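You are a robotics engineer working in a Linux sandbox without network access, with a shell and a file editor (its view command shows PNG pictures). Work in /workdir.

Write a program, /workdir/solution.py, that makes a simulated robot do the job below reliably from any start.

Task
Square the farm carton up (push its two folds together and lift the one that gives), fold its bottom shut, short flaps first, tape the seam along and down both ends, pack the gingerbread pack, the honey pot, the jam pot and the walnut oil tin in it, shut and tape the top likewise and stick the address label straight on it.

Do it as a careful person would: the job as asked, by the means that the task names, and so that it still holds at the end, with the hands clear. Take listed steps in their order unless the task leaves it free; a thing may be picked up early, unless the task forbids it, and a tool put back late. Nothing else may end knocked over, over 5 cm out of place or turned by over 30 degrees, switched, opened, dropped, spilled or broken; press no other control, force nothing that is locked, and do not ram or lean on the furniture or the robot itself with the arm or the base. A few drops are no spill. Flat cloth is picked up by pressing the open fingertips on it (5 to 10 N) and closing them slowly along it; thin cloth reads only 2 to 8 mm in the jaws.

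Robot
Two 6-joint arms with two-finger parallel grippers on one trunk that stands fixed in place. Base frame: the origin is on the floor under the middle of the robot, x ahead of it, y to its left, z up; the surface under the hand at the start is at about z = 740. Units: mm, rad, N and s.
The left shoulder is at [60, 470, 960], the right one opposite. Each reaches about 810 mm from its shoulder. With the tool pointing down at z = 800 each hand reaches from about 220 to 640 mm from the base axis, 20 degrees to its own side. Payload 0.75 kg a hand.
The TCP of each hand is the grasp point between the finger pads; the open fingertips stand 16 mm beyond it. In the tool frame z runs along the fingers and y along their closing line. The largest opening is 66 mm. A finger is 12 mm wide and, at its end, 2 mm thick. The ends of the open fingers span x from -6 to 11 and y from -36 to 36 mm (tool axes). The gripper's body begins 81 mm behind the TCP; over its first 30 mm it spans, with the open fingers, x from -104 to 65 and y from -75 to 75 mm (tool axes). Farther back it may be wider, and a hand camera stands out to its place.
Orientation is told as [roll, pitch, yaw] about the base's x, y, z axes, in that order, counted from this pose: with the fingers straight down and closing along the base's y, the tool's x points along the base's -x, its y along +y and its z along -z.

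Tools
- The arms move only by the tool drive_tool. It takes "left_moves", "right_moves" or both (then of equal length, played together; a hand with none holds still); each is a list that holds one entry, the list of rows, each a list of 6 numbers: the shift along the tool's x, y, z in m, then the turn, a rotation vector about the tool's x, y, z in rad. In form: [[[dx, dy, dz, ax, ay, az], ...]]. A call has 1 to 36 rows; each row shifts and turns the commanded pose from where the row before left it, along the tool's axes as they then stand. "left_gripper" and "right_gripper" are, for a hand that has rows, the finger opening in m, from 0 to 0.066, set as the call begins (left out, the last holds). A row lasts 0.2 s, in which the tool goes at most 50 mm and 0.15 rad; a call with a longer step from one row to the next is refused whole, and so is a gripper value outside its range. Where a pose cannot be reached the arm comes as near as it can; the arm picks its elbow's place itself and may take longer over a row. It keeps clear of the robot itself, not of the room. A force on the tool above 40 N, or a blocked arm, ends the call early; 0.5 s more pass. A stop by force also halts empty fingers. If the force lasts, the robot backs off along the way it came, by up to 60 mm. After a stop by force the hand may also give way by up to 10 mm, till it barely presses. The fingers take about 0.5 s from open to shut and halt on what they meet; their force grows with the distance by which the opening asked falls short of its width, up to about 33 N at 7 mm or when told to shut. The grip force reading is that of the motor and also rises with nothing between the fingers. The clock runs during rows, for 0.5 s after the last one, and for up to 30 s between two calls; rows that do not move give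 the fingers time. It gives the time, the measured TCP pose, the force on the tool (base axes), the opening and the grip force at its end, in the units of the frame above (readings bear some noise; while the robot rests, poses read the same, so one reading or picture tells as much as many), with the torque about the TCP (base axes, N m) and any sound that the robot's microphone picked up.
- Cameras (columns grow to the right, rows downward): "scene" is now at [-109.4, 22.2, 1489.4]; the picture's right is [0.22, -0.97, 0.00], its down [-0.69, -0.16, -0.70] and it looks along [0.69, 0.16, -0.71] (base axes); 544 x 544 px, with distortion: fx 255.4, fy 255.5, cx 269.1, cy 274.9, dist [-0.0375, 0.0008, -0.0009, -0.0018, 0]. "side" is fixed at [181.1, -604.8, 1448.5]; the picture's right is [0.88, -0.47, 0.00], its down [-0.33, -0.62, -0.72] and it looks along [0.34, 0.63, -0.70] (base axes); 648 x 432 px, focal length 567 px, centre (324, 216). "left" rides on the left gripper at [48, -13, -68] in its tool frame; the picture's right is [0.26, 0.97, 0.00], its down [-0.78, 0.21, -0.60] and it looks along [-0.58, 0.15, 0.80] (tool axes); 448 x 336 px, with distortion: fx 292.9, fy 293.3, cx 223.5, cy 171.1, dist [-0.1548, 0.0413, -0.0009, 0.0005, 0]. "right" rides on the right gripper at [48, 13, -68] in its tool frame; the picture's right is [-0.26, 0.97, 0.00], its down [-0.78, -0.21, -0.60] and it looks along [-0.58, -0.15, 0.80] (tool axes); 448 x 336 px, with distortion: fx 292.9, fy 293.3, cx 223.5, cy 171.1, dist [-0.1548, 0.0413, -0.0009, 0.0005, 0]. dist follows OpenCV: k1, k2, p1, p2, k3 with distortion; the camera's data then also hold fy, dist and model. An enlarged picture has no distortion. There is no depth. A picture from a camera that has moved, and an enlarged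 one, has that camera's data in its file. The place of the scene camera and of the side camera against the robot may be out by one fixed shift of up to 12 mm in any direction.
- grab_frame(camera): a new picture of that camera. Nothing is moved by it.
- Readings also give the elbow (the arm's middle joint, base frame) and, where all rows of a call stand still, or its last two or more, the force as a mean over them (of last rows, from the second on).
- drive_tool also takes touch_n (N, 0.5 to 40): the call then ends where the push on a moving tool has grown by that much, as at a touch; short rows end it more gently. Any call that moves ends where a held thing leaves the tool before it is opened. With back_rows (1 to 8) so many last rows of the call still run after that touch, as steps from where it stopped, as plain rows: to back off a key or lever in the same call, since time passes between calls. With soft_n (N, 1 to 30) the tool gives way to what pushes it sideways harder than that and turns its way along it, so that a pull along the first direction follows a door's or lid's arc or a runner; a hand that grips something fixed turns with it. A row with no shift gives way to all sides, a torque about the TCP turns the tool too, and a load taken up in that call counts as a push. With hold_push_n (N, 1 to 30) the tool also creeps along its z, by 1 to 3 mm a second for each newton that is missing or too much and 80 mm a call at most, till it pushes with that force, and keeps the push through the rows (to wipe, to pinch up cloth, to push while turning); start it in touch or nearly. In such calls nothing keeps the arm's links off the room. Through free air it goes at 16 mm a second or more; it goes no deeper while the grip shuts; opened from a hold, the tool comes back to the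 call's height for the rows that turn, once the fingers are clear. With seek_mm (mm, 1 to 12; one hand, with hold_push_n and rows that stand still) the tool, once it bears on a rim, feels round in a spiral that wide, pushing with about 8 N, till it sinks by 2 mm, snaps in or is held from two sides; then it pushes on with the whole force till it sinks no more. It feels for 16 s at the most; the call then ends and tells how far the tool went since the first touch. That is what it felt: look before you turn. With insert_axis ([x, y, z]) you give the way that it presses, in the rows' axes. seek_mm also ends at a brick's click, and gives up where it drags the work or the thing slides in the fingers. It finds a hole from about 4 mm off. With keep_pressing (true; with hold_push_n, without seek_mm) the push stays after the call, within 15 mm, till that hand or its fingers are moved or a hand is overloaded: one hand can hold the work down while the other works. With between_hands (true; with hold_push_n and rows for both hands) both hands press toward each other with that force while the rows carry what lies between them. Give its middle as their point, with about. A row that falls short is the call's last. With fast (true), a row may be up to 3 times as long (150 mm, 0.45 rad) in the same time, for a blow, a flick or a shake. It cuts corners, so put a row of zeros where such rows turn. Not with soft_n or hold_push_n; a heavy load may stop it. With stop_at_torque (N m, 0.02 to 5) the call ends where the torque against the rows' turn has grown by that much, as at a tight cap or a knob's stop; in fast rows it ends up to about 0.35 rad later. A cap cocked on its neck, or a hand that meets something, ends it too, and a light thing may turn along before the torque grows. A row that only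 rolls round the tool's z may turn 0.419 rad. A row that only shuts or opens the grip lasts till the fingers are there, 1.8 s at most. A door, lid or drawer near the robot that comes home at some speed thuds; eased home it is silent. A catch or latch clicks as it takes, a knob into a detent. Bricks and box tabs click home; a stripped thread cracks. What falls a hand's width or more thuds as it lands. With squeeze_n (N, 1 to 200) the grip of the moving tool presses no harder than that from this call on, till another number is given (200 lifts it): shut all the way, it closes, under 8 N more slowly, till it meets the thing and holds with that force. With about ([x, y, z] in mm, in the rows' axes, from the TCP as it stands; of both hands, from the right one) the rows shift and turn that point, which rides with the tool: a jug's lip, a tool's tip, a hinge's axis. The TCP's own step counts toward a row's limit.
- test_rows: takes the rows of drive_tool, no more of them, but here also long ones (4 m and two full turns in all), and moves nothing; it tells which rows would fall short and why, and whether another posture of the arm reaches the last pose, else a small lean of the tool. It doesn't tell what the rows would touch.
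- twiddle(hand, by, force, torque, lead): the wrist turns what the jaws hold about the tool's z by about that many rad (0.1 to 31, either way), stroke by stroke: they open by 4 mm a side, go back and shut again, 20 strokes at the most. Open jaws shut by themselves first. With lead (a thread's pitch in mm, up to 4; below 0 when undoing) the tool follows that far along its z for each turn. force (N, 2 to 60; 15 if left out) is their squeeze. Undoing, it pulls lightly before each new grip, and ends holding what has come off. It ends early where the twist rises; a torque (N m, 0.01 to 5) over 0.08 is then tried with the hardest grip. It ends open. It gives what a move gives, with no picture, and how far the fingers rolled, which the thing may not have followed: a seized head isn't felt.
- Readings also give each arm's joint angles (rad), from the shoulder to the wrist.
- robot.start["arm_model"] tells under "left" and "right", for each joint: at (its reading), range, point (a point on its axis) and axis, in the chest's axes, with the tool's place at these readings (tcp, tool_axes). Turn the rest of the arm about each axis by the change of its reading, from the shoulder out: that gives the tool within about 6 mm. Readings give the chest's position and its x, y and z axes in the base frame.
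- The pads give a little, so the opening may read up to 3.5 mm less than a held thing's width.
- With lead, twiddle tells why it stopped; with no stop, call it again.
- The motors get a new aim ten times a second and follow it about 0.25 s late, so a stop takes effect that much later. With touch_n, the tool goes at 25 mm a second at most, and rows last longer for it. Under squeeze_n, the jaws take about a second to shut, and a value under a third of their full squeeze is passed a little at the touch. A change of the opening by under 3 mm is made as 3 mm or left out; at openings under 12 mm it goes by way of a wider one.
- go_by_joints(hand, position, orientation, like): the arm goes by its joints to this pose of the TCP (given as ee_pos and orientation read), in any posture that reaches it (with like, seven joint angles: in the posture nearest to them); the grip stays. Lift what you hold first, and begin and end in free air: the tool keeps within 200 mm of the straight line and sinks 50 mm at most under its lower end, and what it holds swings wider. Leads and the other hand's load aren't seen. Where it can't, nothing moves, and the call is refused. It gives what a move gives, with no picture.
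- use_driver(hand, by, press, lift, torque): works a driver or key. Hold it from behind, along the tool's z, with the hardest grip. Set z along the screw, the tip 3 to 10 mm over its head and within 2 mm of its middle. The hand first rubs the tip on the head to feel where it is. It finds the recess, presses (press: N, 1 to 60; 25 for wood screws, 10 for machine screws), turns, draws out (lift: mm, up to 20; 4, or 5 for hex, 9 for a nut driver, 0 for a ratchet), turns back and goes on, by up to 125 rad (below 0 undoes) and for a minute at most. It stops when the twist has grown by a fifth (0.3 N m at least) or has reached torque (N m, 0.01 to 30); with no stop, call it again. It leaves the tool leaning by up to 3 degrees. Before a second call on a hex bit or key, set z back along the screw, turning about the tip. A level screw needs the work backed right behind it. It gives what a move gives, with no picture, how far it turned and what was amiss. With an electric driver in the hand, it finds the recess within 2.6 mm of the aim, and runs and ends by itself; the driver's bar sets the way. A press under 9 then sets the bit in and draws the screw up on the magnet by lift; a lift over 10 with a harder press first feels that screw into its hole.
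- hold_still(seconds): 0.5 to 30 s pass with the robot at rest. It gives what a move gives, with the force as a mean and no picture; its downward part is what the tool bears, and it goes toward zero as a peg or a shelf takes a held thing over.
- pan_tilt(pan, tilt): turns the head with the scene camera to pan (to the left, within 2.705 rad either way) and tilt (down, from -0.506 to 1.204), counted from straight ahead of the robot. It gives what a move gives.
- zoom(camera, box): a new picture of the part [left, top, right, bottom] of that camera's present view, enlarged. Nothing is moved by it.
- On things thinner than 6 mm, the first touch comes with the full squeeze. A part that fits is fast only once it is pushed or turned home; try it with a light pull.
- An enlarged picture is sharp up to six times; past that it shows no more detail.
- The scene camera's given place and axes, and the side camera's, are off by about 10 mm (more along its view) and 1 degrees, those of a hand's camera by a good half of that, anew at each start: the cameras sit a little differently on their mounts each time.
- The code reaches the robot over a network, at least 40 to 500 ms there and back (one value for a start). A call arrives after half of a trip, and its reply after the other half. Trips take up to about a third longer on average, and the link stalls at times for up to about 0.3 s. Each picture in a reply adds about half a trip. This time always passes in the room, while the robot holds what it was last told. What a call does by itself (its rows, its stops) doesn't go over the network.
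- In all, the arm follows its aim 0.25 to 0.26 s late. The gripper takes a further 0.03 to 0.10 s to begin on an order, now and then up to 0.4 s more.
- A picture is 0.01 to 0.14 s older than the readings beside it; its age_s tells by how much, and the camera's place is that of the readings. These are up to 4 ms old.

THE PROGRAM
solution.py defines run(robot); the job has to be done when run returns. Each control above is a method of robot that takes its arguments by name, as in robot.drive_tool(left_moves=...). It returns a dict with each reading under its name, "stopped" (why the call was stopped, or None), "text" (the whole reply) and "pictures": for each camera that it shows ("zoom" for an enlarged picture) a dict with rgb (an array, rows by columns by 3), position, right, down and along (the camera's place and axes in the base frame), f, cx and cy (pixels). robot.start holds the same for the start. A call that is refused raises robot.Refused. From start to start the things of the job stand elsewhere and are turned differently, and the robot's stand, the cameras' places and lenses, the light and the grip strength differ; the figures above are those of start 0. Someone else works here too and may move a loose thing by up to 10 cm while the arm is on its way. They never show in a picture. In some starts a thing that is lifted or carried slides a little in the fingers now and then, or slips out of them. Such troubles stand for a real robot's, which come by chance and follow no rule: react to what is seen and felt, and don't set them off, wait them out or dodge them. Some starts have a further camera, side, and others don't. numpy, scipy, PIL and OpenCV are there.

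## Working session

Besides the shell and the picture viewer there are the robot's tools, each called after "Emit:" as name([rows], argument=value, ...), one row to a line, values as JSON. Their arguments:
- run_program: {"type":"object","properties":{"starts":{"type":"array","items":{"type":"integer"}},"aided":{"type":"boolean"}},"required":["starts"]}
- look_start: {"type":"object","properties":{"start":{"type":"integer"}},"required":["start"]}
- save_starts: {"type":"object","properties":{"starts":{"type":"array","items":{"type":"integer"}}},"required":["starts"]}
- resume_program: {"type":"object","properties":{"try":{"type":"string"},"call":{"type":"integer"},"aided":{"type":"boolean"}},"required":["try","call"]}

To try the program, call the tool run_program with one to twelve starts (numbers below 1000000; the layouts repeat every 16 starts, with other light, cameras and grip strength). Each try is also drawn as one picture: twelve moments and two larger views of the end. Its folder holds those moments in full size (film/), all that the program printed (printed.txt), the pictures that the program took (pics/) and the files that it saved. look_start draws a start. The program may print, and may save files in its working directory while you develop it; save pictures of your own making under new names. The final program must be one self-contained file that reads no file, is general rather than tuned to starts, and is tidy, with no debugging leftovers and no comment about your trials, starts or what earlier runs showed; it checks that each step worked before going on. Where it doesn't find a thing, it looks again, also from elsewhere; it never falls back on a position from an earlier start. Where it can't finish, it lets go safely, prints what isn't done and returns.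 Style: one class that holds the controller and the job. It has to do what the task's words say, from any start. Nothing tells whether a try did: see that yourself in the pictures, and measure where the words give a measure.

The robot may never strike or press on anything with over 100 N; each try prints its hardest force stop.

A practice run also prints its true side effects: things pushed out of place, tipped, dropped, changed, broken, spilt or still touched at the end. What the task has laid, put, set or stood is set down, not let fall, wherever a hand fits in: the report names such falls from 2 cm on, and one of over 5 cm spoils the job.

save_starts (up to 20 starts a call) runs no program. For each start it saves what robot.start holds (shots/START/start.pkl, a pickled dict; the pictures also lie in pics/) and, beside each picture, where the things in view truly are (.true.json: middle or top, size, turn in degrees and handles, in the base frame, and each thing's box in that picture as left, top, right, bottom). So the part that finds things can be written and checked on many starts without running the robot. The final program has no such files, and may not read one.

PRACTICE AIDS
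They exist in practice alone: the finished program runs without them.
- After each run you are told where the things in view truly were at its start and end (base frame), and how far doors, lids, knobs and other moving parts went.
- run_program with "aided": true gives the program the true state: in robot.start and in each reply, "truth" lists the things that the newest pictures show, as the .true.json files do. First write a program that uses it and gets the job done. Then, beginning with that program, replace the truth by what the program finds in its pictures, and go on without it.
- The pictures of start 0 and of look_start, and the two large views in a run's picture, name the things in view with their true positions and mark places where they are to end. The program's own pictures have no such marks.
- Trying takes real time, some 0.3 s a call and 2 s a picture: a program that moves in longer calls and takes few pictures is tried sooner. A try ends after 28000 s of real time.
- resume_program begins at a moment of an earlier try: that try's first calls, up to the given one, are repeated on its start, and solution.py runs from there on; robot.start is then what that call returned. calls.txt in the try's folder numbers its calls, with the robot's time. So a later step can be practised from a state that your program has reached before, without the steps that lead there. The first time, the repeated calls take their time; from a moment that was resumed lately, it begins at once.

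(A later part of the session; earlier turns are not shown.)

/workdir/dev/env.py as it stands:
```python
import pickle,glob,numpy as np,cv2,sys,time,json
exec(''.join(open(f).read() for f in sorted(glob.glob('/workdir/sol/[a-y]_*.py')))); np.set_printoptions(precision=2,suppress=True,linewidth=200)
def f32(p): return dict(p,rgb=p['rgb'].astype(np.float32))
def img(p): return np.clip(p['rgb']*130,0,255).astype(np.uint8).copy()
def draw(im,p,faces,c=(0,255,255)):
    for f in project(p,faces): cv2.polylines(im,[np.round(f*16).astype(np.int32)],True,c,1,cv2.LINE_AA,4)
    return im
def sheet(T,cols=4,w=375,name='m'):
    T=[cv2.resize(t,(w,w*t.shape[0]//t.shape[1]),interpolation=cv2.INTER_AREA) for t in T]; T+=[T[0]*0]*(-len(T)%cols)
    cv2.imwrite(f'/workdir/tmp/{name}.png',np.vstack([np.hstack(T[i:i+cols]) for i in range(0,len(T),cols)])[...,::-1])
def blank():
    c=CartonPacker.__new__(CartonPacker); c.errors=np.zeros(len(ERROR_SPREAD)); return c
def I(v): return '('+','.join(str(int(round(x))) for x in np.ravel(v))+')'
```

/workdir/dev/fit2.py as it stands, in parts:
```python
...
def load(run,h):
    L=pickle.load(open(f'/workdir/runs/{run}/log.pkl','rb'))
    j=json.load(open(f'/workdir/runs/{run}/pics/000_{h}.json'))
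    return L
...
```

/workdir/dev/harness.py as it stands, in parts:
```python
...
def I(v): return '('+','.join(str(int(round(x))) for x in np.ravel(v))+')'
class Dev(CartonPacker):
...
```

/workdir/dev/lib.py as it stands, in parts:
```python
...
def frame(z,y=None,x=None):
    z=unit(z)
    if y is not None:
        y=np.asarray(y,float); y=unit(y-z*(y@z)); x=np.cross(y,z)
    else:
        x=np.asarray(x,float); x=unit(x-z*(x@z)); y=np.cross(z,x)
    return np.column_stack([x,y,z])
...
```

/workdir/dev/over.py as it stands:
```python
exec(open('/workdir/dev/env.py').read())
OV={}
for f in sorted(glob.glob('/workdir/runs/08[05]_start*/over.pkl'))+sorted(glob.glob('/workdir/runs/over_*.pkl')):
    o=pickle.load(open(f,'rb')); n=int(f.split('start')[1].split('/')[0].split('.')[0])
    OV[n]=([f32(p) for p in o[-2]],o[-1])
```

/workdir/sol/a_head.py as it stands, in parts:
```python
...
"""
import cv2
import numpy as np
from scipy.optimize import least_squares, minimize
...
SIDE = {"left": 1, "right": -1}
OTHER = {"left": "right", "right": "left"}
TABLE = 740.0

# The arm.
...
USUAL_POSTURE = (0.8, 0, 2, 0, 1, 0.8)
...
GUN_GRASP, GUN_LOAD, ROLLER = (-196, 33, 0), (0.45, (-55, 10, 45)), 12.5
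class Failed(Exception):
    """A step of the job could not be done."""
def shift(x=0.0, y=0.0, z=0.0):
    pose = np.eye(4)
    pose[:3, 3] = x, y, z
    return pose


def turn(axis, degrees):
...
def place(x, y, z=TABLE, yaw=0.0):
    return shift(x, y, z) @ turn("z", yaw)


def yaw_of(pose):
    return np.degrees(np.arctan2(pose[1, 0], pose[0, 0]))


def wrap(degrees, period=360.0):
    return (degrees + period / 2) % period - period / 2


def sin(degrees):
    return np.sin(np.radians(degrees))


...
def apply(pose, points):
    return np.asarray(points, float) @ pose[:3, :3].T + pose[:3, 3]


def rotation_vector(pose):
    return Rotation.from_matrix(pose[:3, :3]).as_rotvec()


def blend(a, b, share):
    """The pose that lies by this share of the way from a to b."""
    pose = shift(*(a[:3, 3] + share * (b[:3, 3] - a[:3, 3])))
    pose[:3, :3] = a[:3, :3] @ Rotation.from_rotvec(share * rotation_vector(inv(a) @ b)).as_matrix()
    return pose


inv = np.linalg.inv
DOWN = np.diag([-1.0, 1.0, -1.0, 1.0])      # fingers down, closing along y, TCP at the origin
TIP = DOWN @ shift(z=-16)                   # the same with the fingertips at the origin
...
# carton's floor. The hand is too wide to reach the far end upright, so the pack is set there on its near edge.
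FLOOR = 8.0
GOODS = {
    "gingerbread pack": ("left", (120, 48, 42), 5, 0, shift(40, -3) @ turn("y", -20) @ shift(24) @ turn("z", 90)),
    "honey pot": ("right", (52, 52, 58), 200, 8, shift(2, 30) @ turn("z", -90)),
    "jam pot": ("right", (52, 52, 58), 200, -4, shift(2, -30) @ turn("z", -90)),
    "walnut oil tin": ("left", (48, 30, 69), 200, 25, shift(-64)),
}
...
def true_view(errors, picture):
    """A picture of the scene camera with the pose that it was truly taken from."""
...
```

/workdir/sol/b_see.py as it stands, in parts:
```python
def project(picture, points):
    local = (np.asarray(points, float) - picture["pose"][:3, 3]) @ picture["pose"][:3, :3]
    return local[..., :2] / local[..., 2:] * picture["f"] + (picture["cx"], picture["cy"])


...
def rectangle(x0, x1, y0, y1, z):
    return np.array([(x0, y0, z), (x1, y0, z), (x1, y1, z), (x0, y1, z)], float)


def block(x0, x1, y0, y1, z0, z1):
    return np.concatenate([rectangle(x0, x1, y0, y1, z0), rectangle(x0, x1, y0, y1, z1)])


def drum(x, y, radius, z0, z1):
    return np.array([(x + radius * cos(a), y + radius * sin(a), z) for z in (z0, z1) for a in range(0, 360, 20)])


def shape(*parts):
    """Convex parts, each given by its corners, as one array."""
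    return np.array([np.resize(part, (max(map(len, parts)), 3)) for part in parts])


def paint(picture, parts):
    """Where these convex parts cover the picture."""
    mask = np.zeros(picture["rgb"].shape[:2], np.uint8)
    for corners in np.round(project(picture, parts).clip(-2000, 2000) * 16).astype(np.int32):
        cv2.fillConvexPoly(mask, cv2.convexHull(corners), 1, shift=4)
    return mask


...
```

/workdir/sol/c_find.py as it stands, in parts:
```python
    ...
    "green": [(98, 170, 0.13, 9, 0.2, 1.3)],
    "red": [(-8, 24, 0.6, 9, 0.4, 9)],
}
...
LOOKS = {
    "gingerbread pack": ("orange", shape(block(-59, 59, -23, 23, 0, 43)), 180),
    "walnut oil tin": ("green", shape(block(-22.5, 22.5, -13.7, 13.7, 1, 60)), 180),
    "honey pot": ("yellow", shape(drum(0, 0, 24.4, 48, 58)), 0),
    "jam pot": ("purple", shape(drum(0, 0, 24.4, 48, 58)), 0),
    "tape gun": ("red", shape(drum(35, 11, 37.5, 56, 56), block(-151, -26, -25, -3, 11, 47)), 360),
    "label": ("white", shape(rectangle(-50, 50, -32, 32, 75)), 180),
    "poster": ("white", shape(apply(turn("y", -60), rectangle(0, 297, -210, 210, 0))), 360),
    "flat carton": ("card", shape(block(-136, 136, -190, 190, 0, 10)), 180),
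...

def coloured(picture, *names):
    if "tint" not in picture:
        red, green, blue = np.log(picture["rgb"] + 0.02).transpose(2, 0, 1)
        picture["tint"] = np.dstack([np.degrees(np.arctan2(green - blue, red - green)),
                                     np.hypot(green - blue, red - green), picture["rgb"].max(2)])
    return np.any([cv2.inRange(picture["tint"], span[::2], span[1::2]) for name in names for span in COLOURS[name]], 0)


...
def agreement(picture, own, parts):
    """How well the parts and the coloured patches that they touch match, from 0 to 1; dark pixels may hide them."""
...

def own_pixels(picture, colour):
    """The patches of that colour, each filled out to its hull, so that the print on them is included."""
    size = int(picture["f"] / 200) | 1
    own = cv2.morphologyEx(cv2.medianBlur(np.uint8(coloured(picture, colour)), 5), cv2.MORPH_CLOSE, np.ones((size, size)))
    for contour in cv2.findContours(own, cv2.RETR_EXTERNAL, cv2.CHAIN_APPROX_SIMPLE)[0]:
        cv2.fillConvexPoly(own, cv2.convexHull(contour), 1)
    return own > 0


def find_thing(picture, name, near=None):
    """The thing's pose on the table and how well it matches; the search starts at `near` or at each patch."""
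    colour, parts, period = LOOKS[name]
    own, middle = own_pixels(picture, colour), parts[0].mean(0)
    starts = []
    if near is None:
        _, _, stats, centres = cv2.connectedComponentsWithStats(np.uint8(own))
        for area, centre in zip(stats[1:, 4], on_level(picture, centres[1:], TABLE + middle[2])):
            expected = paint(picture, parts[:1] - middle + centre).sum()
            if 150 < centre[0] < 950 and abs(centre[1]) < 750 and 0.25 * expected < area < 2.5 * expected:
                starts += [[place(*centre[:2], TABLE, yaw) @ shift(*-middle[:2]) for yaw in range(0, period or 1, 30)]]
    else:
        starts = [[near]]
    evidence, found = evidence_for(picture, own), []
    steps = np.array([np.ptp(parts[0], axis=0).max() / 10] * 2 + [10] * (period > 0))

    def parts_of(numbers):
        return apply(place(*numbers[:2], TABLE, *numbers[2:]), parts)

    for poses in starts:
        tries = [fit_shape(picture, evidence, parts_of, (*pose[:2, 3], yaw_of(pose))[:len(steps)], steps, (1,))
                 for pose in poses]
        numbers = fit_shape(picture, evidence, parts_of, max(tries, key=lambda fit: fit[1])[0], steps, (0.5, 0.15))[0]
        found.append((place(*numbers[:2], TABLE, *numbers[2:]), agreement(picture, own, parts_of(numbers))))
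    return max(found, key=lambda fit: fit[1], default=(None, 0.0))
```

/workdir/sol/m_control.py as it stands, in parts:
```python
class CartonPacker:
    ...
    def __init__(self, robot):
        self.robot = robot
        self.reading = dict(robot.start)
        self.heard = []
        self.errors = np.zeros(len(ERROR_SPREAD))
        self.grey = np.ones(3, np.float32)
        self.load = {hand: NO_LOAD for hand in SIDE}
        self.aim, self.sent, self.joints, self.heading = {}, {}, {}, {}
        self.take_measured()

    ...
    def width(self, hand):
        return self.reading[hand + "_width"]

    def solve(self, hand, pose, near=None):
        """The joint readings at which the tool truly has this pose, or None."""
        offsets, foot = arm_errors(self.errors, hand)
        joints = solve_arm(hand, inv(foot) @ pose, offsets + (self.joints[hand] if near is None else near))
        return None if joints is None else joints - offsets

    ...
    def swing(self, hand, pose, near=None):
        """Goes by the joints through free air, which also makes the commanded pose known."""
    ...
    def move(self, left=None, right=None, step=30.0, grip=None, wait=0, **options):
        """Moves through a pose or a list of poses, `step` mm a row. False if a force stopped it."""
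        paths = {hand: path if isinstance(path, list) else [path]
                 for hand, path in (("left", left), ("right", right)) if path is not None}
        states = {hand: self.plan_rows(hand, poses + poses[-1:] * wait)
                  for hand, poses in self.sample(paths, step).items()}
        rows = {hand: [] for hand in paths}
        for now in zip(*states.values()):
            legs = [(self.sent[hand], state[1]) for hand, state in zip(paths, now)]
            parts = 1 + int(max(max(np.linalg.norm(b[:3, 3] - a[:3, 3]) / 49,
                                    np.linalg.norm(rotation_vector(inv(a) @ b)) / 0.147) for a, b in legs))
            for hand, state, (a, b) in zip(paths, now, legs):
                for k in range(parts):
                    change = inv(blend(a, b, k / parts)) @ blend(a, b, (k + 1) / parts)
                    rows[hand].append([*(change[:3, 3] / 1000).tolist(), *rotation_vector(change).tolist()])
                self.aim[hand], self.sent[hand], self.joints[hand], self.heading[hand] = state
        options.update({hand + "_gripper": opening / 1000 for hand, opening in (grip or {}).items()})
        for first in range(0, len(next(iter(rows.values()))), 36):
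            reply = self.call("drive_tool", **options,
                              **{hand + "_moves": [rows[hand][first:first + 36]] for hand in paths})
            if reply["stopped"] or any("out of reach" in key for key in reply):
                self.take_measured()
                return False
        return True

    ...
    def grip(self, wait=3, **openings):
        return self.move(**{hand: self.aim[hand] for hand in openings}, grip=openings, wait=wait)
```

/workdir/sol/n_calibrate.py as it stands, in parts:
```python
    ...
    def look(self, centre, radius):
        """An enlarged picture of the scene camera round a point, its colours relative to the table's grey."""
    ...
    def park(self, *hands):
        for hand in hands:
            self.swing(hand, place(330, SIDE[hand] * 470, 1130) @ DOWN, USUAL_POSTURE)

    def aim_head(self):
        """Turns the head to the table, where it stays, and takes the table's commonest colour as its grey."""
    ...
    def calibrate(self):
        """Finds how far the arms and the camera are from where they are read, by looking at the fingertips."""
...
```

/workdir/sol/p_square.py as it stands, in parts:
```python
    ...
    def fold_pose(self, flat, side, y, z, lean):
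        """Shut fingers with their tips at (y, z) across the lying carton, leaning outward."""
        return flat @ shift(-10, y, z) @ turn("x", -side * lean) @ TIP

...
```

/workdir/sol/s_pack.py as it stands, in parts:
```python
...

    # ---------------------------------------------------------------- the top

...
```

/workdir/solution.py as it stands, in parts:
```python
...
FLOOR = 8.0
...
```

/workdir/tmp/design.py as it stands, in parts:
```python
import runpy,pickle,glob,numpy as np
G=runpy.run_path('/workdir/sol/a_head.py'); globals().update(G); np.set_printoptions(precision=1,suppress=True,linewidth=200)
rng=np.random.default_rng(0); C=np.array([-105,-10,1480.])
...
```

View /workdir/tmp/m.png

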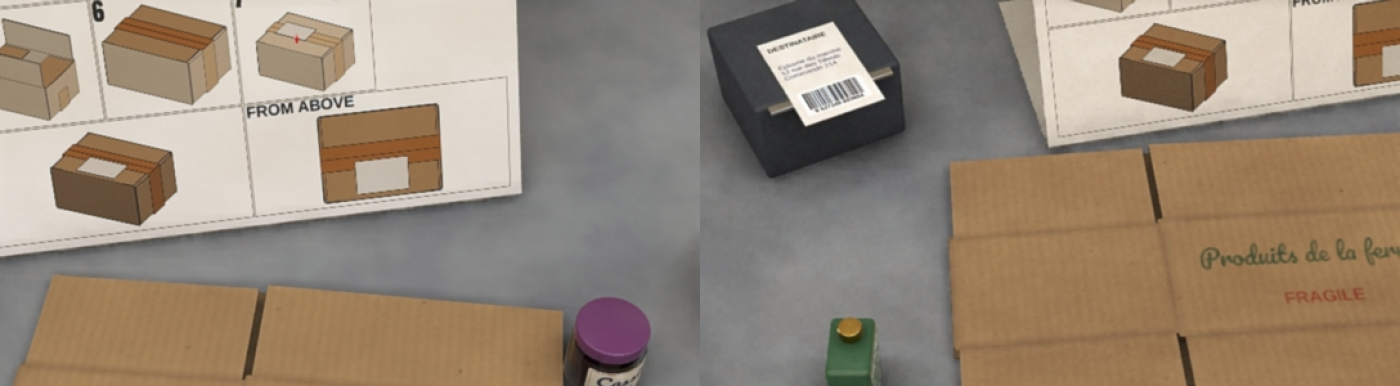

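```bash
cd /workdir && python3 - <<'E'
s=open('sol/c_find.py').read()
s=s.replace('turn("y", -60), rectangle(0, 297,','turn("y", -63.5), rectangle(0, 302,')
s=s.replace('def own_pixels(picture, colour):','def own_pixels(picture, colour, largest=np.inf):')
s=s.replace('''        cv2.fillConvexPoly(own, cv2.convexHull(contour), 1)
''','''        if cv2.contourArea(contour) < largest:
            cv2.fillConvexPoly(own, cv2.convexHull(contour), 1)
''')
s=s.replace('''    own, middle = own_pixels(picture, colour), parts[0].mean(0)
''','''    middle = parts[0].mean(0)
    own = own_pixels(picture, colour, 3 * (np.ptp(parts[0], axis=0).max() * picture["f"] / 750) ** 2)
''')
s=s.replace('''        found.append((place(*numbers[:2], TABLE, *numbers[2:]), agreement(picture, own, parts_of(numbers))))
    return max(found, key=lambda fit: fit[1], default=(None, 0.0))
''','''        found.append((place(*numbers[:2], TABLE, *numbers[2:]), agreement(picture, own, parts_of(numbers))))
    pose, match = max(found, key=lambda fit: fit[1], default=(None, 0.0))
    if name in MARKS and match:
        colours, mark = MARKS[name]
        marked = coloured(picture, *colours)
        pose = max(pose, pose @ turn("z", 180), key=lambda way: marked[paint(picture, apply(way, mark)) > 0].sum())
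    return pose, match
''')
s=s.replace('''

def coloured(''','''
# What tells the two ways round apart: the feeder behind the label, the print on the carton's long wall.
MARKS = {"label": (("dark",), shape(block(-26, 92, -60, 60, 0, 75))),
         "flat carton": (("ink", "red"), shape(rectangle(-50, 50, -180, -10, 10)))}


def coloured(''',1)
s=s.replace('''    "red": [(-8''','''    "ink": [(78, 170, 0.15, 9, 0.3, 1.3)],
    "red": [(-8''')
open('sol/c_find.py','w').write(s)

s=open('sol/m_control.py').read()
s=s.replace('''        self.load = {hand''','''        self.things = {"platform": place(0, 0)}
        self.load = {hand''')
s=s.replace('''False if a force stopped it."""''','''False if it was stopped."""''')
open('sol/m_control.py','w').write(s)
E
cat > sol/d_room.py <<'E'


# The room that things take up, as blocks about their poses on the table.
BULK = {name: [(-size[0] / 2, size[0] / 2, -size[1] / 2, size[1] / 2, -20, size[2])] for name, (_, size, *_) in GOODS.items()}
BULK.update({
    "tape gun": [(-153, -20, -30, 0, -20, 48), (-21, 91, -45, 66, -20, 58), (60, 155, -63, -20, -20, 58)],
    "label": [(-26, 92, -60, 60, -20, 75), (-50, 50, -32, 32, 70, 76)],
    "poster": [(max(0, z) / 2 - 4, 185, -210, 210, z - 20, z + 20) for z in range(0, 270, 20)],
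    "platform": [(-300, 180, -620, 620, 75, 93)],
})


def lattice(x0, x1, y0, y1, z0, z1, spacing=22):
    axes = [np.linspace(a, b, int(np.ceil((b - a) / spacing)) + 1) for a, b in ((x0, x1), (y0, y1), (z0, z1))]
    return np.stack(np.meshgrid(*axes), -1).reshape(-1, 3)


def hand_points(opening=0.0):
    """Points all over a hand, in the tool frame: the fingers, their rail, and the cameras on either side."""
    fingers = [(x * (6 + 0.3 * back), side * (opening / 2 + 1 + y * 0.4 * back), 16 - back)
               for back in range(0, 80, 15) for x in (-1, 0, 1) for y in (0, 1) for side in (1, -1)]
    return np.concatenate([fingers, lattice(-20, 20, -77, 77, -103, -73), lattice(38, 66, -25, 25, -92, -62),
                           lattice(-115, -60, -22, 22, -142, -95)])


def gap(points, things):
    """How far the nearest of the points is from the things (name: pose); below 0 if it is inside."""
    nearest = np.inf
    for name, pose in things.items():
        blocks = np.array(BULK[name], float)
        local = apply(inv(pose), points).reshape(-1, 1, 3)
        beyond = np.maximum(blocks[:, ::2] - local, local - blocks[:, 1::2])
        nearest = min(nearest, (np.linalg.norm(beyond.clip(0), axis=2) + beyond.max(2).clip(None, 0)).min())
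    return nearest


def swept(poses, points):
    return np.concatenate([apply(pose, points) for pose in poses])


def distance(a, b):
    return np.linalg.norm(a[:3, 3] - b[:3, 3])


FLAT_POINTS = lattice(-136, 136, -190, 190, 5, 5)
E
cat > sol/o_clear.py <<'E'

    def views(self):
        """Pictures of the table: the whole, its halves, and at last what the hands' cameras see of it."""
        yield self.look((430, -50, TABLE), 720)
        for y in (250, -300):
            yield self.look((430, y, TABLE), 430)

    def look_closely(self, name, pose):
        parts = apply(pose, LOOKS[name][1]).reshape(-1, 3)
        picture = self.look((parts.min(0) + parts.max(0)) / 2, 70 + 0.7 * np.ptp(parts, axis=0).max())
        return find_thing(picture, name, pose)

    def find(self, name, overview=None):
        """Where a thing is now. It is looked for where it last was, then all over the table."""
        pose, match = self.look_closely(name, self.things[name]) if name in self.things else (None, 0)
        for picture in itertools.chain([overview] * (overview is not None), self.views()) if match < 0.75 else ():
            pose, match = find_thing(picture, name)
            if match > 0.5:
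                pose, match = self.look_closely(name, pose)
            if match >= 0.75:
                break
        if match < 0.75:
            raise Failed(f"the {name} can't be found")
        self.things[name] = pose
        return pose

    def survey(self):
        overview = next(self.views())
        for name in LOOKS:
            self.find(name, overview)

    def obstacles(self, *but):
        return {name: pose for name, pose in self.things.items() if name in BULK and name not in but}

    def can_follow(self, hand, poses, near=USUAL_POSTURE):
        """Whether the hand can go through these poses, with something to spare in each joint."""
        joints = None
        for a, b in zip(poses, poses[1:] or poses):
            for share in np.linspace(0, 1, 2 + int(np.linalg.norm(rotation_vector(inv(a) @ b)) / 0.3)):
                after = self.solve(hand, blend(a, b, share), near if joints is None else joints, 0.15)
                if after is None or after[2] < 0.5 or joints is not None and np.abs(after - joints).max() > 0.9:
                    return False
                joints = after
        return True

    # ---------------------------------------------------------------- making room

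    def holds(self, name, pitches):
        """Ways to hold a thing from above: tool poses in the thing's frame."""
        size = GOODS[name][1]
        return [turn("z", yaw) @ shift(z=size[2] - 2) @ turn("y", pitch) @ DOWN @ shift(-2)
                for pitch in pitches for yaw in range(0, 360, 15 if size[0] == size[1] else 180)]

    def grasp_room(self, name, grasp):
        """The room round the open hand at a grasp, or less than none if it can't get there."""
        if not self.can_follow(GOODS[name][0], [shift(z=HOVER) @ grasp, grasp]):
            return -np.inf
        return gap(apply(grasp, hand_points(66)), self.obstacles(name))

    def pick(self, name, choose):
        """Lifts a thing by the hold that `choose` gives for its pose, and gives that hold."""
        hand, size, squeeze = GOODS[name][:3]
        for _ in range(5):
            pose = self.find(name)
            hold = choose(pose)
            grasp = pose @ hold
            self.swing(hand, shift(z=HOVER) @ grasp, USUAL_POSTURE)
            self.move(**{hand: shift(z=55) @ grasp}, grip={hand: 66})
            seen, match = self.look_closely(name, pose)
            if match < 0.6 or distance(seen, pose) > 7:
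                self.move(**{hand: shift(z=HOVER) @ grasp})
                self.park(hand)
                continue
            held = (self.move(**{hand: grasp}, step=12)
                    and self.move(**{hand: grasp}, grip={hand: 0}, wait=6, squeeze_n=squeeze)
                    and self.move(**{hand: [shift(z=40) @ grasp, shift(z=HOVER) @ grasp]}, step=22))
            if held and abs(self.width(hand) - size[1] + 2) < 7:
                return hold
            self.grip(**{hand: 66})
            self.move(**{hand: shift(z=HOVER) @ grasp})
            self.park(hand)
        raise Failed(f"the {name} can't be picked up")

    def set_down(self, hand, grasp):
        self.move(**{hand: shift(z=14) @ grasp}, step=16)
        self.move(**{hand: shift(z=-3) @ grasp}, step=5, wait=1)
        self.move(**{hand: grasp}, grip={hand: min(66, self.width(hand) + 12)}, wait=3, squeeze_n=200)

    def move_aside(self, name, keep_clear):
        """Sets a thing down where it is out of the way and within easy reach."""
        hand, size, _, pitch, _ = GOODS[name]
        picture, others = next(self.views()), self.obstacles(name)
        bare = coloured(picture, "grey") | (paint(picture, apply(self.things[name], shape(block(*BULK[name][0])))) > 0)
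        body, chosen = lattice(*BULK[name][0]), []

        def is_free(spot):
            return (gap(keep_clear, {name: spot}) > 15 and gap(apply(spot, body), others) > 30
                    and bare[paint(picture, apply(spot, shape(drum(0, 0, size[0] / 2 + 10, 0, 0)))) > 0].mean() > 0.8
                    and max(self.grasp_room(name, spot @ hold) for hold in self.holds(name, [pitch])) > 15)

        def choose(pose):
            spots = [place(x, SIDE[hand] * y, TABLE, yaw) for x in range(300, 560, 25) for y in range(180, 640, 25)
                     for yaw in (range(0, 360, 45) if size[0] != size[1] else [yaw_of(pose)])]
            spots.sort(key=lambda spot: distance(spot, pose) + distance(spot, place(340, SIDE[hand] * 330))
                       + abs(wrap(yaw_of(spot) - yaw_of(pose))) / 3)
            holds = [(self.grasp_room(name, pose @ hold), hold) for hold in self.holds(name, (0, -15, 15, -30, 30))]
            holds = [hold for room, hold in holds if room >= min(15, max(room for room, _ in holds)) and room > -5]
            for spot in filter(is_free, spots) if holds else ():
                for hold in holds:
                    if (self.grasp_room(name, spot @ hold) > 10 and self.can_follow(
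                            hand, [shift(z=HOVER) @ pose @ hold, shift(z=HOVER) @ spot @ hold])):
                        chosen.append(spot)
                        return hold
            raise Failed(f"the {name} can't be moved aside")

        hold = self.pick(name, choose)
        grasp = chosen[-1] @ hold
        if self.move(**{hand: shift(z=HOVER) @ grasp}):
            self.set_down(hand, grasp)
            self.move(**{hand: [grasp @ shift(z=-26), shift(z=HOVER) @ grasp]}, step=22)
            self.things[name] = chosen[-1]
        self.park(hand)
        self.find(name)

    def work_points(self, flat, along):
        """The room needed to square the carton up at `flat`, with the hands at `along` on its folds."""
        hands = [self.fold_pose(flat @ shift(along), side, y, 0, lean) for side, y, lean in ((1, 206, 35), (-1, -208, 30))]
        return np.concatenate([apply(flat, FLAT_POINTS), swept(hands, hand_points())])

    def plan_work(self, flat):
        """Where to square the carton up, clear of what has to stay put, and where to push on its folds."""
        fixed = self.obstacles(*GOODS)

        def cost(plan):
            goal, along = plan
            (x, y), points = goal[:2, 3], self.work_points(*plan)
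            return (20 * max(0, 12 - gap(points, fixed)) + 2 * max(0, 400 - x) + max(0, x - 400) + abs(along + 10)
                    + 0.5 * abs(y + 100) + 0.2 * distance(goal, flat) + 3 * abs(yaw_of(goal))
                    + sum(20 for name in GOODS if gap(points, {name: self.things[name]}) < 10))

        return min(((place(x, y, TABLE, yaw), along) for x in range(360, 425, 8) for y in range(-150, -9, 14)
                    for yaw in (-5, 0, 5) for along in (-40, -10, 20)), key=cost)

    def plan_drag(self, flat, goal):
        """Poses from `flat` to `goal`, on the least bent way that keeps clear of what has to stay put."""
        fixed = self.obstacles(*GOODS)
        count = 1 + int(abs(wrap(yaw_of(goal) - yaw_of(flat))) / 8 + distance(goal, flat) / 60)

        def way(bend):
            return [shift(*np.multiply(bend, np.sin(np.pi * share) ** 0.5)) @ blend(flat, goal, share)
                    for share in np.linspace(0, 1, count + 1)[1:-1]] + [goal]

        return way(min(((x, y) for x in range(-120, 1, 20) for y in range(-100, 101, 25)), key=lambda bend:
                       np.hypot(*bend) + 20 * max(0, 12 - gap(swept(way(bend), FLAT_POINTS), fixed))))

    def drag(self, way):
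        """Presses on the flat carton with both hands' fingertips and slides it along."""
        def tips(hand, spot, z=9.0):
            return [shift(*apply(pose, (*spot, z))) @ turn("x", -SIDE[hand] * 20) @ TIP for pose in way]

        def works(hand, spot):
            return (self.can_follow(hand, [shift(z=HOVER) @ tips(hand, spot)[0]] + tips(hand, spot))
                    and gap(swept(tips(hand, spot), hand_points()), self.obstacles()) > 12)

        spots = [(x, y) for x in range(-100, 101, 25) for y in (-150, -110, -70, -30, 0, 60, 105, 150)]
        chosen = {hand: next((spot for spot in sorted(spots, key=lambda spot: -min(
            side * pose[1, 3] for pose in tips(hand, spot))) if works(hand, spot)), None) for hand, side in SIDE.items()}
        if None in chosen.values():
            raise Failed("the flat carton is out of reach")
        left, right = (tips(hand, chosen[hand]) for hand in SIDE)
        if min(a[1, 3] - b[1, 3] for a, b in zip(left, right)) < 120:
            raise Failed("the flat carton is out of reach")
        self.swing("left", shift(z=HOVER) @ left[0], USUAL_POSTURE)
        self.swing("right", shift(z=HOVER) @ right[0], USUAL_POSTURE)
        self.move(shift(z=20) @ left[0], shift(z=20) @ right[0], grip={"left": 0, "right": 0})
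        self.move(shift(z=-DRAG) @ left[0], shift(z=-DRAG) @ right[0], step=6, wait=1)
        self.move([shift(z=-DRAG) @ pose for pose in left], [shift(z=-DRAG) @ pose for pose in right], step=12, wait=1)
        self.move([shift(z=z) @ left[-1] for z in (20, HOVER)], [shift(z=z) @ right[-1] for z in (20, HOVER)], step=20)
        self.park(*SIDE)

    def make_room(self):
        """Brings the flat carton to where both hands can work on it, and the goods out of the way."""
        goal, along = self.plan_work(self.things["flat carton"])
        for _ in range(12):
            flat = self.find("flat carton")
            there = (distance(flat, goal) < 20 and abs(wrap(yaw_of(flat) - yaw_of(goal))) < 4 and flat[0, 3] > goal[0, 3] - 6
                     and gap(self.work_points(flat, along), self.obstacles(*GOODS)) > 5)
            way = [flat] if there else [flat] + self.plan_drag(flat, goal)
            keep_clear = np.concatenate([swept(way[1:] or way, FLAT_POINTS), self.work_points(way[-1], along), self.later_points()])
            crowded = [name for name in GOODS if gap(keep_clear, {name: self.things[name]}) < 10]
            for name in sorted(crowded, key=lambda name: gap(keep_clear, {name: self.things[name]})):
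                self.move_aside(name, np.concatenate([keep_clear, apply(flat, FLAT_POINTS)]))
            if there and not crowded:
                return flat, along
            if not crowded:
                self.drag([pose for pose in way if abs(wrap(yaw_of(pose) - yaw_of(flat))) < 48])
        raise Failed("the flat carton can't be brought within reach")

    def later_points(self):
        """The room needed for the standing carton and at the tape gun's handle."""
        grasp = self.things["tape gun"] @ shift(141, -50, 26) @ shift(*GUN_GRASP) @ turn("y", -30) @ DOWN
        return np.concatenate([apply(shift(z=TABLE), lattice(200, 520, -200, 150, 30, 30)), apply(grasp, hand_points(66))])
E
python3 - <<'E'
s=open('/workdir/sol/a_head.py').read()
s=s.replace('import cv2\n','import itertools\n\nimport cv2\n').replace('TABLE = 740.0\n','TABLE, HOVER, DRAG = 740.0, 150.0, 6\n')
open('/workdir/sol/a_head.py','w').write(s)
s=open('/workdir/sol/m_control.py').read()
s=s.replace('def solve(self, hand, pose, near=None):','def solve(self, hand, pose, near=None, margin=0.04):').replace('if near is None else near))','if near is None else near), margin)')
open('/workdir/sol/m_control.py','w').write(s)
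E
```

```text
(no output)
```

```bash
cd /workdir && sed -i 's/return flat @ shift(-10, y, z) @ turn("x", -side \* lean) @ TIP/return flat @ shift(0, y, z) @ turn("x", -side * lean) @ TIP/' sol/p_square.py && cat > dev/mklay.py <<'E'
exec(open('/workdir/dev/over.py').read())
L={}
for n in range(16):
    L[n]={'platform':place(0,0)}
    st=pickle.load(open(f'/workdir/shots/{n}/start.pkl','rb'))
    t={x['name']:x for f in glob.glob(f'/workdir/shots/{n}/pics/*.true.json') for x in json.load(open(f))['things']}
    if n in OV: p=OV[n][0][0]; t.update(OV[n][1])
    else:
        p=dict(st['pictures']['scene']); K=np.array([[p['f'],0,p['cx']],[0,p.get('fy',p['f']),p['cy']],[0,0,1]])
        rgb=cv2.undistort(p['rgb'],K,np.array(p['dist'])).astype(np.float32); p=true_view(np.zeros(28),p)
        g=np.array([(x,y,TABLE) for x in range(280,640,8) for y in range(-480,481,8)]); u,v=np.clip(project(p,g),0,543).astype(int).T
        c=np.log(rgb[v,u]+1); ti=c-c.mean(1,keepdims=True); al=[np.linalg.norm(ti-x,axis=1)<.05 for x in ti[::23]]
        p['rgb']=(rgb/np.exp(np.median(c[max(al,key=np.sum)],0))).astype(np.float32)
    offs=[]
    for name in LOOKS:
        pose,q=find_thing(p,name)
        if name in GOODS and name in t:
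            tp=place(*t[name]['centre'][:2],TABLE,t[name]['yaw'])
            if q>.7: offs.append(tp[:2,3]-pose[:2,3])
            pose=tp
        elif pose is not None: pose=shift(*np.mean(offs,0))@pose
        else: print(n,name,'none'); pose=place(450,-520)
        L[n][name]=pose
    print(n,*[f"{k[:4]}{I([*v[:2,3],yaw_of(v)])}" for k,v in L[n].items() if k not in GOODS and k!='platform'])
pickle.dump(L,open('/workdir/dev/lay.pkl','wb'))
E
python3 dev/mklay.py
```

```text
0 tape(455,-436,4) labe(545,270,-12) post(721,45,-2) flat(456,11,79)
1 label none
1 tape(478,-558,6) labe(450,-520,0) post(760,-171,3) flat(455,-170,2)
2 tape(498,-454,2) labe(556,194,0) post(684,27,4) flat(446,-63,-2)
3 tape(349,-500,-1) labe(483,211,27) post(642,-123,-6) flat(359,-83,-83)
4 poster none
4 tape(414,-443,4) labe(533,188,24) post(450,-520,0) flat(330,25,164)
5 tape(398,-516,10) labe(473,260,9) post(651,-160,8) flat(431,-130,-4)
6 tape(398,-383,10) labe(384,306,14) post(540,17,6) flat(328,-1,-9)
7 tape(426,-564,6) labe(470,191,-4) post(724,-112,-3) flat(343,-79,-7)
8 tape(466,-510,6) labe(547,197,6) post(766,-132,3) flat(452,-122,0)
9 tape(466,-489,-9) labe(448,257,15) post(615,79,-7) flat(422,-40,-14)
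10 tape(430,-586,-8) labe(539,67,9) post(593,-219,-14) flat(305,-130,23)
11 tape(344,-482,-8) labe(538,275,-32) post(568,-187,0) flat(298,-37,-9)
12 tape(422,-518,5) labe(514,202,3) post(743,-119,1) flat(404,-123,-179)
13 tape(452,-415,5) labe(521,265,16) post(587,-122,15) flat(319,-38,12)
14 tape(529,-605,-4) labe(639,120,25) post(673,-263,10) flat(480,-170,3)
15 tape(462,-470,-4) labe(475,213,1) post(540,-124,8) flat(326,-63,-4)
```

```bash
cd /workdir && cat > dev/mock.py <<'E'
exec(open('/workdir/dev/env.py').read())
L=pickle.load(open('/workdir/dev/lay.pkl','rb'))
L[1]['label']=place(548,150); L[4]['poster']=place(640,0); L[4]['flat carton']=place(330,22,TABLE,-17); L[12]['flat carton']=place(400,-121); L[12]['label']=place(498,200)
class Mock(CartonPacker):
    def __init__(s,n):
        st=pickle.load(open('/workdir/shots/12/start.pkl','rb'))
        class R:
            start=st
            def __getattr__(r,name): return lambda **k:{'stopped':None,'text':''}
        super().__init__(R()); s.things=dict(L[n]); s.w={'left':66,'right':66}; s.out=[]; s.rows=0
        s.pic={'pose':shift(-109,0,1490)@turn('z',-90)@turn('x',-141),'f':340.,'cx':272.,'cy':272.,'rgb':np.ones((544,544,3),np.float32)}
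    def measured_joints(s,h): return s.joints[h] if h in s.joints else super().measured_joints(h)
    def look(s,*a): return s.pic
    def look_closely(s,name,pose): return s.things[name],1
    def pick(s,name,choose):
        s.w[GOODS[name][0]]=GOODS[name][1][1]; return super().pick(name,choose)
    def width(s,h): return s.w[h]
    def move_aside(s,name,k):
        a=s.things[name]; super().move_aside(name,k); b=s.things[name]; s.out.append(f'{name[:3]}{I(a[:2,3])}>{I([*b[:2,3],yaw_of(b)])}')
    def drag(s,way):
        super().drag(way); s.things['flat carton']=way[-1]; s.out.append(f'drag{I([*way[-1][:2,3],yaw_of(way[-1])])}')
E
cat > tmp/t4.py <<'E'
exec(open('/workdir/dev/mock.py').read())
for n in range(16):
    m=Mock(n); t0=time.time()
    try:
        m.park(*SIDE); flat,along=m.make_room(); r=f"OK {along} gap{gap(m.work_points(flat,along),m.obstacles(*GOODS)):.0f}"
    except Failed as e: r=e
    print(n,*m.out,r,f'{time.time()-t0:.0f}s')
E
python3 tmp/t4.py
```

```text
Traceback (most recent call last):
  File "/workdir/tmp/t4.py", line 5, in <module>
    m.park(*SIDE); flat,along=m.make_room(); r=f"OK {along} gap{gap(m.work_points(flat,along),m.obstacles(*GOODS)):.0f}"
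                              ~~~~~~~~~~~^^
  File "<string>", line 862, in make_room
  File "<string>", line 19, in move_aside
  File "<string>", line 786, in move_aside
  File "<string>", line 16, in pick
  File "<string>", line 1145, in pick
ValueError: matmul: Input operand 1 does not have enough dimensions (has 0, gufunc core with signature (n?,k),(k,m?)->(n?,m?) requires 1)
```

```bash
cd /workdir && python3 - <<'E'
s=open('sol/s_pack.py').read()
a=s.index('    def pick(self'); b=s.index('    # ---------------------------------------------------------------- the top')
s=s[:a]+'''    def way_in(self, hand, grasp):
        """The poses beside the carton and over it, by which a hand comes to `grasp` inside."""
        side, (x, y, z) = SIDE[hand], grasp[:3, 3]
        return [shift(x, across, 985) @ turn("x", -side * 14) @ shift(-x, -y, -z) @ grasp
                for across in (y + side * 230, y + side * 15)]

    def pack(self, name, box):
        """Brings a thing in over the long flap on its side, sets it down and leaves the same way."""
        hand, _, _, pitch, spot = GOODS[name]
        grasp = box @ shift(z=FLOOR) @ spot @ self.holds(name, [pitch])[0]
        beside, above = self.way_in(hand, grasp)

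        def raised(pose):
            return shift(z=985 - pose[2, 3]) @ pose

        def choose(pose):
            holds = [hold for hold in self.holds(name, [pitch]) if self.grasp_room(name, pose @ hold) > 5
                     and self.can_follow(hand, [pose @ hold, raised(pose @ hold), beside, above, grasp])]
            if not holds:
                raise Failed(f"the {name} can't be taken as it stands")
            return min(holds, key=lambda hold: np.linalg.norm(rotation_vector(inv(pose @ hold) @ grasp)) * 10
                       - min(20, self.grasp_room(name, pose @ hold)))

        self.pick(name, choose)
        self.move(**{hand: [raised(self.aim[hand]), beside, above]})
        self.move(**{hand: shift(z=105) @ grasp}, step=16)
        self.set_down(hand, grasp)
        clear = grasp @ shift(z=-26)
        self.move(**{hand: [clear, shift(z=70) @ clear, above, beside]}, step=20)
        del self.things[name]

'''+s[b:]
open('sol/s_pack.py','w').write(s)
E
cat > tmp/t4.py <<'E'
exec(open('/workdir/dev/mock.py').read())
for n in (map(int,sys.argv[1:]) if sys.argv[1:] else range(16)):
    m=Mock(n); t0=time.time(); r=''
    try:
        m.park(*SIDE); flat,along=m.make_room(); r=f"OK {along} gap{gap(m.work_points(flat,along),m.obstacles(*GOODS)):.0f}"
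        for name in GOODS: m.pack(name,place(352,-15))
    except Failed as e: r+=f' FAIL {e}'
    print(n,*m.out,r,f'{time.time()-t0:.0f}s')
E
python3 tmp/t4.py
```

```text
0 hon(317,-242)>(300,-555,121) drag(423,-50,33) drag(400,-94,0) OK -10 gap12 FAIL the jam pot can't be taken as it stands 4s
1 gin(327,157)>(300,355,45) hon(379,-433)>(300,-405,-105) drag(400,-136,5) OK -10 gap19 3s
2 hon(322,-289)>(300,-355,-107) gin(274,55)>(300,255,90) jam(443,-315)>(325,-555,-101) drag(400,-94,5) OK -10 gap26 3s
3 jam(433,-260)>(425,-355,-171) wal(292,142)>(325,380,-45) hon(238,-318)>(525,-330,131) drag(360,-81,-39) drag(360,-80,5) OK -40 gap15 4s
4 hon(361,-263)>(400,-555,77) jam(251,-282)>(550,-330,-79) drag(392,-80,0) OK -40 gap13 3s
5 hon(341,-358)>(550,-430,92) jam(490,-348)>(425,-630,-120) wal(268,179)>(300,230,90) drag(400,-108,0) OK -40 gap12 3s
6 hon(218,-236)>(300,-530,55) jam(384,-225)>(550,-305,-70) drag(376,-66,0) drag(376,-66,0) drag(376,-66,0) drag(376,-66,0) drag(376,-66,0) drag(376,-66,0) drag(376,-66,0) drag(376,-66,0) drag(376,-66,0) drag(376,-66,0) drag(376,-66,0)  FAIL the flat carton can't be brought within reach 3s
7 hon(367,-349)>(450,-405,76) drag(376,-150,5) OK -40 gap15 FAIL the walnut oil tin can't be taken as it stands 3s
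8 hon(328,-372)>(300,-455,-177) wal(431,117)>(425,230,135) drag(400,-108,0) OK -40 gap23 3s
9 hon(291,-316)>(300,-580,-117) jam(568,-313)>(450,-605,-39) drag(400,-122,0) OK -10 gap17 3s
10 gin(279,168)>(325,355,180) drag(384,-150,5) OK 20 gap12 3s
11 gin(387,260)>(350,330,180) hon(315,-330)>(525,-455,-44) drag(384,-66,0) OK -10 gap12 FAIL the walnut oil tin can't be taken as it stands 3s
12 hon(310,-380)>(475,-380,-90) jam(384,-382)>(400,-630,-62) wal(252,181)>(300,255,90) drag(384,-136,0) OK -40 gap13 3s
13 hon(326,-258)>(300,-530,-73) jam(480,-259)>(425,-530,-63) drag(384,-80,0) OK -10 gap13 3s
14 wal(383,86)>(350,330,0) gin(352,246)>(450,305,-90) drag(400,-66,0) OK -10 gap66 3s
15 jam(284,-328)>(300,-555,17) wal(287,206)>(350,305,-90) hon(379,-346)>(425,-580,-155) drag(360,-122,0) OK -40 gap12 3s
```

```bash
cd /workdir && cat > tmp/t5.py <<'E'
exec(open('/workdir/dev/mock.py').read())
m=Mock(6); F=m.obstacles(*GOODS); R=[]
for x in range(350,400,6):
  for y in range(-120,20,10):
    for yaw in (-8,-4,0,4,8):
      for al in (-48,-40,-10,20,45):
        P=m.work_points(place(x,y,TABLE,yaw),al); g={k:gap(P,{k:v}) for k,v in F.items()}; R.append((min(g.values()),x,y,yaw,al,I(list(g.values()))))
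print(list(F)); [print(r) for r in sorted(R)[::-1][:8]]
E
python3 tmp/t5.py
```

```text
['platform', 'tape gun', 'label', 'poster']
(np.float64(9.747626621978139), 350, -60, 0, -48, '(56,10,15,37)')
(np.float64(8.831150123751806), 356, -60, 0, -48, '(62,9,15,31)')
(np.float64(8.529455216478542), 350, -60, 0, -40, '(64,9,14,37)')
(np.float64(7.93306313175368), 362, -60, 0, -48, '(68,8,10,25)')
(np.float64(7.638912306944973), 356, -60, 0, -40, '(70,8,9,31)')
(np.float64(6.977559191088237), 356, -50, 0, -48, '(62,18,7,30)')
(np.float64(6.706964251552902), 350, -70, -4, -48, '(36,7,13,27)')
(np.float64(6.3263775459529725), 350, -60, -4, -40, '(44,14,6,26)')
```

```bash
cd /workdir && python3 - <<'E'
s=open('sol/o_clear.py').read()
s=s.replace('''        goal, along = self.plan_work(self.things["flat carton"])
''','''        goal, along = self.plan_work(self.things["flat carton"])
        needed = min(6, gap(self.work_points(goal, along), self.obstacles(*GOODS)) - 4)
''').replace("self.obstacles(*GOODS)) > 5)","self.obstacles(*GOODS)) > needed)")
s=s.replace('''crowded = [name for name in GOODS if gap(keep_clear, {name: self.things[name]}) < 10]''','''crowded = [name for name in GOODS if gap(keep_clear, {name: self.things[name]}) < 10
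                       or not self.packing_holds(name, self.things[name], BOX_SPOT)]''')
s=s.replace('''                    and max(self.grasp_room(name, spot @ hold) for hold in self.holds(name, [pitch])) > 15)''','''                    and self.packing_holds(name, spot, BOX_SPOT, 15))''')
s=s.replace("hand, size, _, pitch, _ = GOODS[name]\n        picture","hand, size = GOODS[name][:2]\n        picture")
s+='''
'''
open('sol/o_clear.py','w').write(s.rstrip()+'\n')
s=open('sol/s_pack.py').read()
a=s.index('    def way_in(self'); b=s.index('        self.move(**{hand: [raised')
s=s[:a]+'''    def way_in(self, name, box):
        """The hand's poses beside the carton, over it, and where it sets the thing down inside."""
        hand, _, _, pitch, spot = GOODS[name]
        grasp = box @ shift(z=FLOOR) @ spot @ self.holds(name, [pitch])[0]
        side, (x, y, z) = SIDE[hand], grasp[:3, 3]
        return [shift(x, y + side * out, CARRY) @ turn("x", -side * 14) @ shift(-x, -y, -z) @ grasp
                for out in (230, 15)] + [grasp]

    def packing_holds(self, name, pose, box, room=5):
        """The holds by which a thing can be brought from `pose` into the carton, the best first."""
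        way = self.way_in(name, box)
        holds = [(self.grasp_room(name, pose @ hold), hold) for hold in self.holds(name, [GOODS[name][3]])]
        holds.sort(key=lambda pair: 10 * np.linalg.norm(rotation_vector(inv(pose @ pair[1]) @ way[0])) - min(20, pair[0]))
        return [hold for free, hold in holds
                if free > room and self.can_follow(GOODS[name][0], [pose @ hold, at_height(pose @ hold, CARRY)] + way)]

    def pack(self, name, box):
        """Brings a thing in over the long flap on its side, sets it down and leaves the same way."""
        hand, (beside, above, grasp) = GOODS[name][0], self.way_in(name, box)
        self.pick(name, lambda pose: self.packing_holds(name, pose, box)[0])
'''+s[b:].replace('raised(self.aim[hand])','at_height(self.aim[hand], CARRY)')
open('sol/s_pack.py','w').write(s)
s=open('sol/a_head.py').read()
s=s.replace('''def yaw_of(''','''def at_height(pose, z):
    return shift(z=z - pose[2, 3]) @ pose


def yaw_of(''').replace('TABLE, HOVER, DRAG = 740.0, 150.0, 6','TABLE, HOVER, CARRY, DRAG = 740.0, 150.0, 985.0, 6')
s=s.replace('''FLOOR = 8.0
''','''FLOOR, BOX_SPOT = 8.0, place(352, -15)
''')
open('sol/a_head.py','w').write(s)
E
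python3 tmp/t4.py 0 6 7 11 && dev/b 12 <<'E'
def run(robot):
    d=Dev(robot)
    if d.robot.__class__.__name__=='Fake': return
    d.aim_head(); d.calibrate(); d.survey(); d.mark('cal')
    drag,aside=d.drag,d.move_aside
    P=lambda p:I([*p[:2,3],yaw_of(p)])
    def dr(way):
        mv=d.move
        def move(*a,**k):
            r=mv(*a,**k)
            if k.get('wait'): print('    ',*[I(d.pose(h)[:3,3]-d.aim[h][:3,3])+I(d.reading[h+'_wrist_force']) for h in SIDE])
            return r
        d.move=move; drag(way); del d.move
        print('drag',P(way[0]),P(way[-1]),'->',P(d.find('flat carton')))
    def asd(name,k):
        a=d.things[name]; aside(name,k); print(name,P(a),P(d.things[name]))
    d.drag,d.move_aside=dr,asd
    try: d.make_room()
    finally: del d.drag,d.move_aside; d.mark('room')
E
```

```text
0 hon(317,-242)>(300,-555,121) jam(633,-263)>(475,-555,-9) drag(423,-50,33) drag(400,-94,0) OK -10 gap12 4s
6 hon(218,-236)>(300,-530,55) jam(384,-225)>(550,-305,-70) drag(376,-66,0) OK -40 gap4 3s
7 hon(367,-349)>(450,-405,76)  FAIL the walnut oil tin can't be moved aside 2s
11 gin(387,260)>(350,330,180) hon(315,-330)>(525,-455,-44) wal(571,112)>(475,380,135) drag(384,-66,0) OK -10 gap12 4s
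dry ok
```

```bash
cd /workdir && python3 - <<'E'
s=open('sol/o_clear.py').read()
s=s.replace('''    def holds(self, name, pitches):
        """Ways to hold a thing from above: tool poses in the thing's frame."""''','''    def holds(self, name, pitches, any_side=False):
        """Ways to hold a thing from above, as tool poses in the thing's frame."""''')
s=s.replace('''        return [turn("z", yaw) @ shift(z=size[2] - 2) @ turn("y", pitch) @ DOWN @ shift(-2)
                for pitch in pitches for yaw in range(0, 360, 15 if size[0] == size[1] else 180)]''','''        step = 15 if size[0] == size[1] else 90 if any_side and size[0] < 55 else 180
        return [turn("z", yaw) @ shift(z=size[2] - 2) @ turn("y", pitch) @ DOWN @ shift(-2)
                for pitch in pitches for yaw in range(0, 360, step)]''')
s=s.replace("self.holds(name, (0, -15, 15, -30, 30))]","self.holds(name, (0, -15, 15, -30, 30, -45, 45), True)]")
s=s.replace("abs(self.width(hand) - size[1] + 2) < 7","abs(self.width(hand) + 2 - size[int(abs(hold[1, 1]) > 0.7)]) < 7")
open('sol/o_clear.py','w').write(s)
E
python3 tmp/t4.py 7 && dev/b 12 -r
```

```text
7 hon(367,-349)>(450,-405,76)  FAIL the walnut oil tin can't be picked up 4s
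dry ok
```

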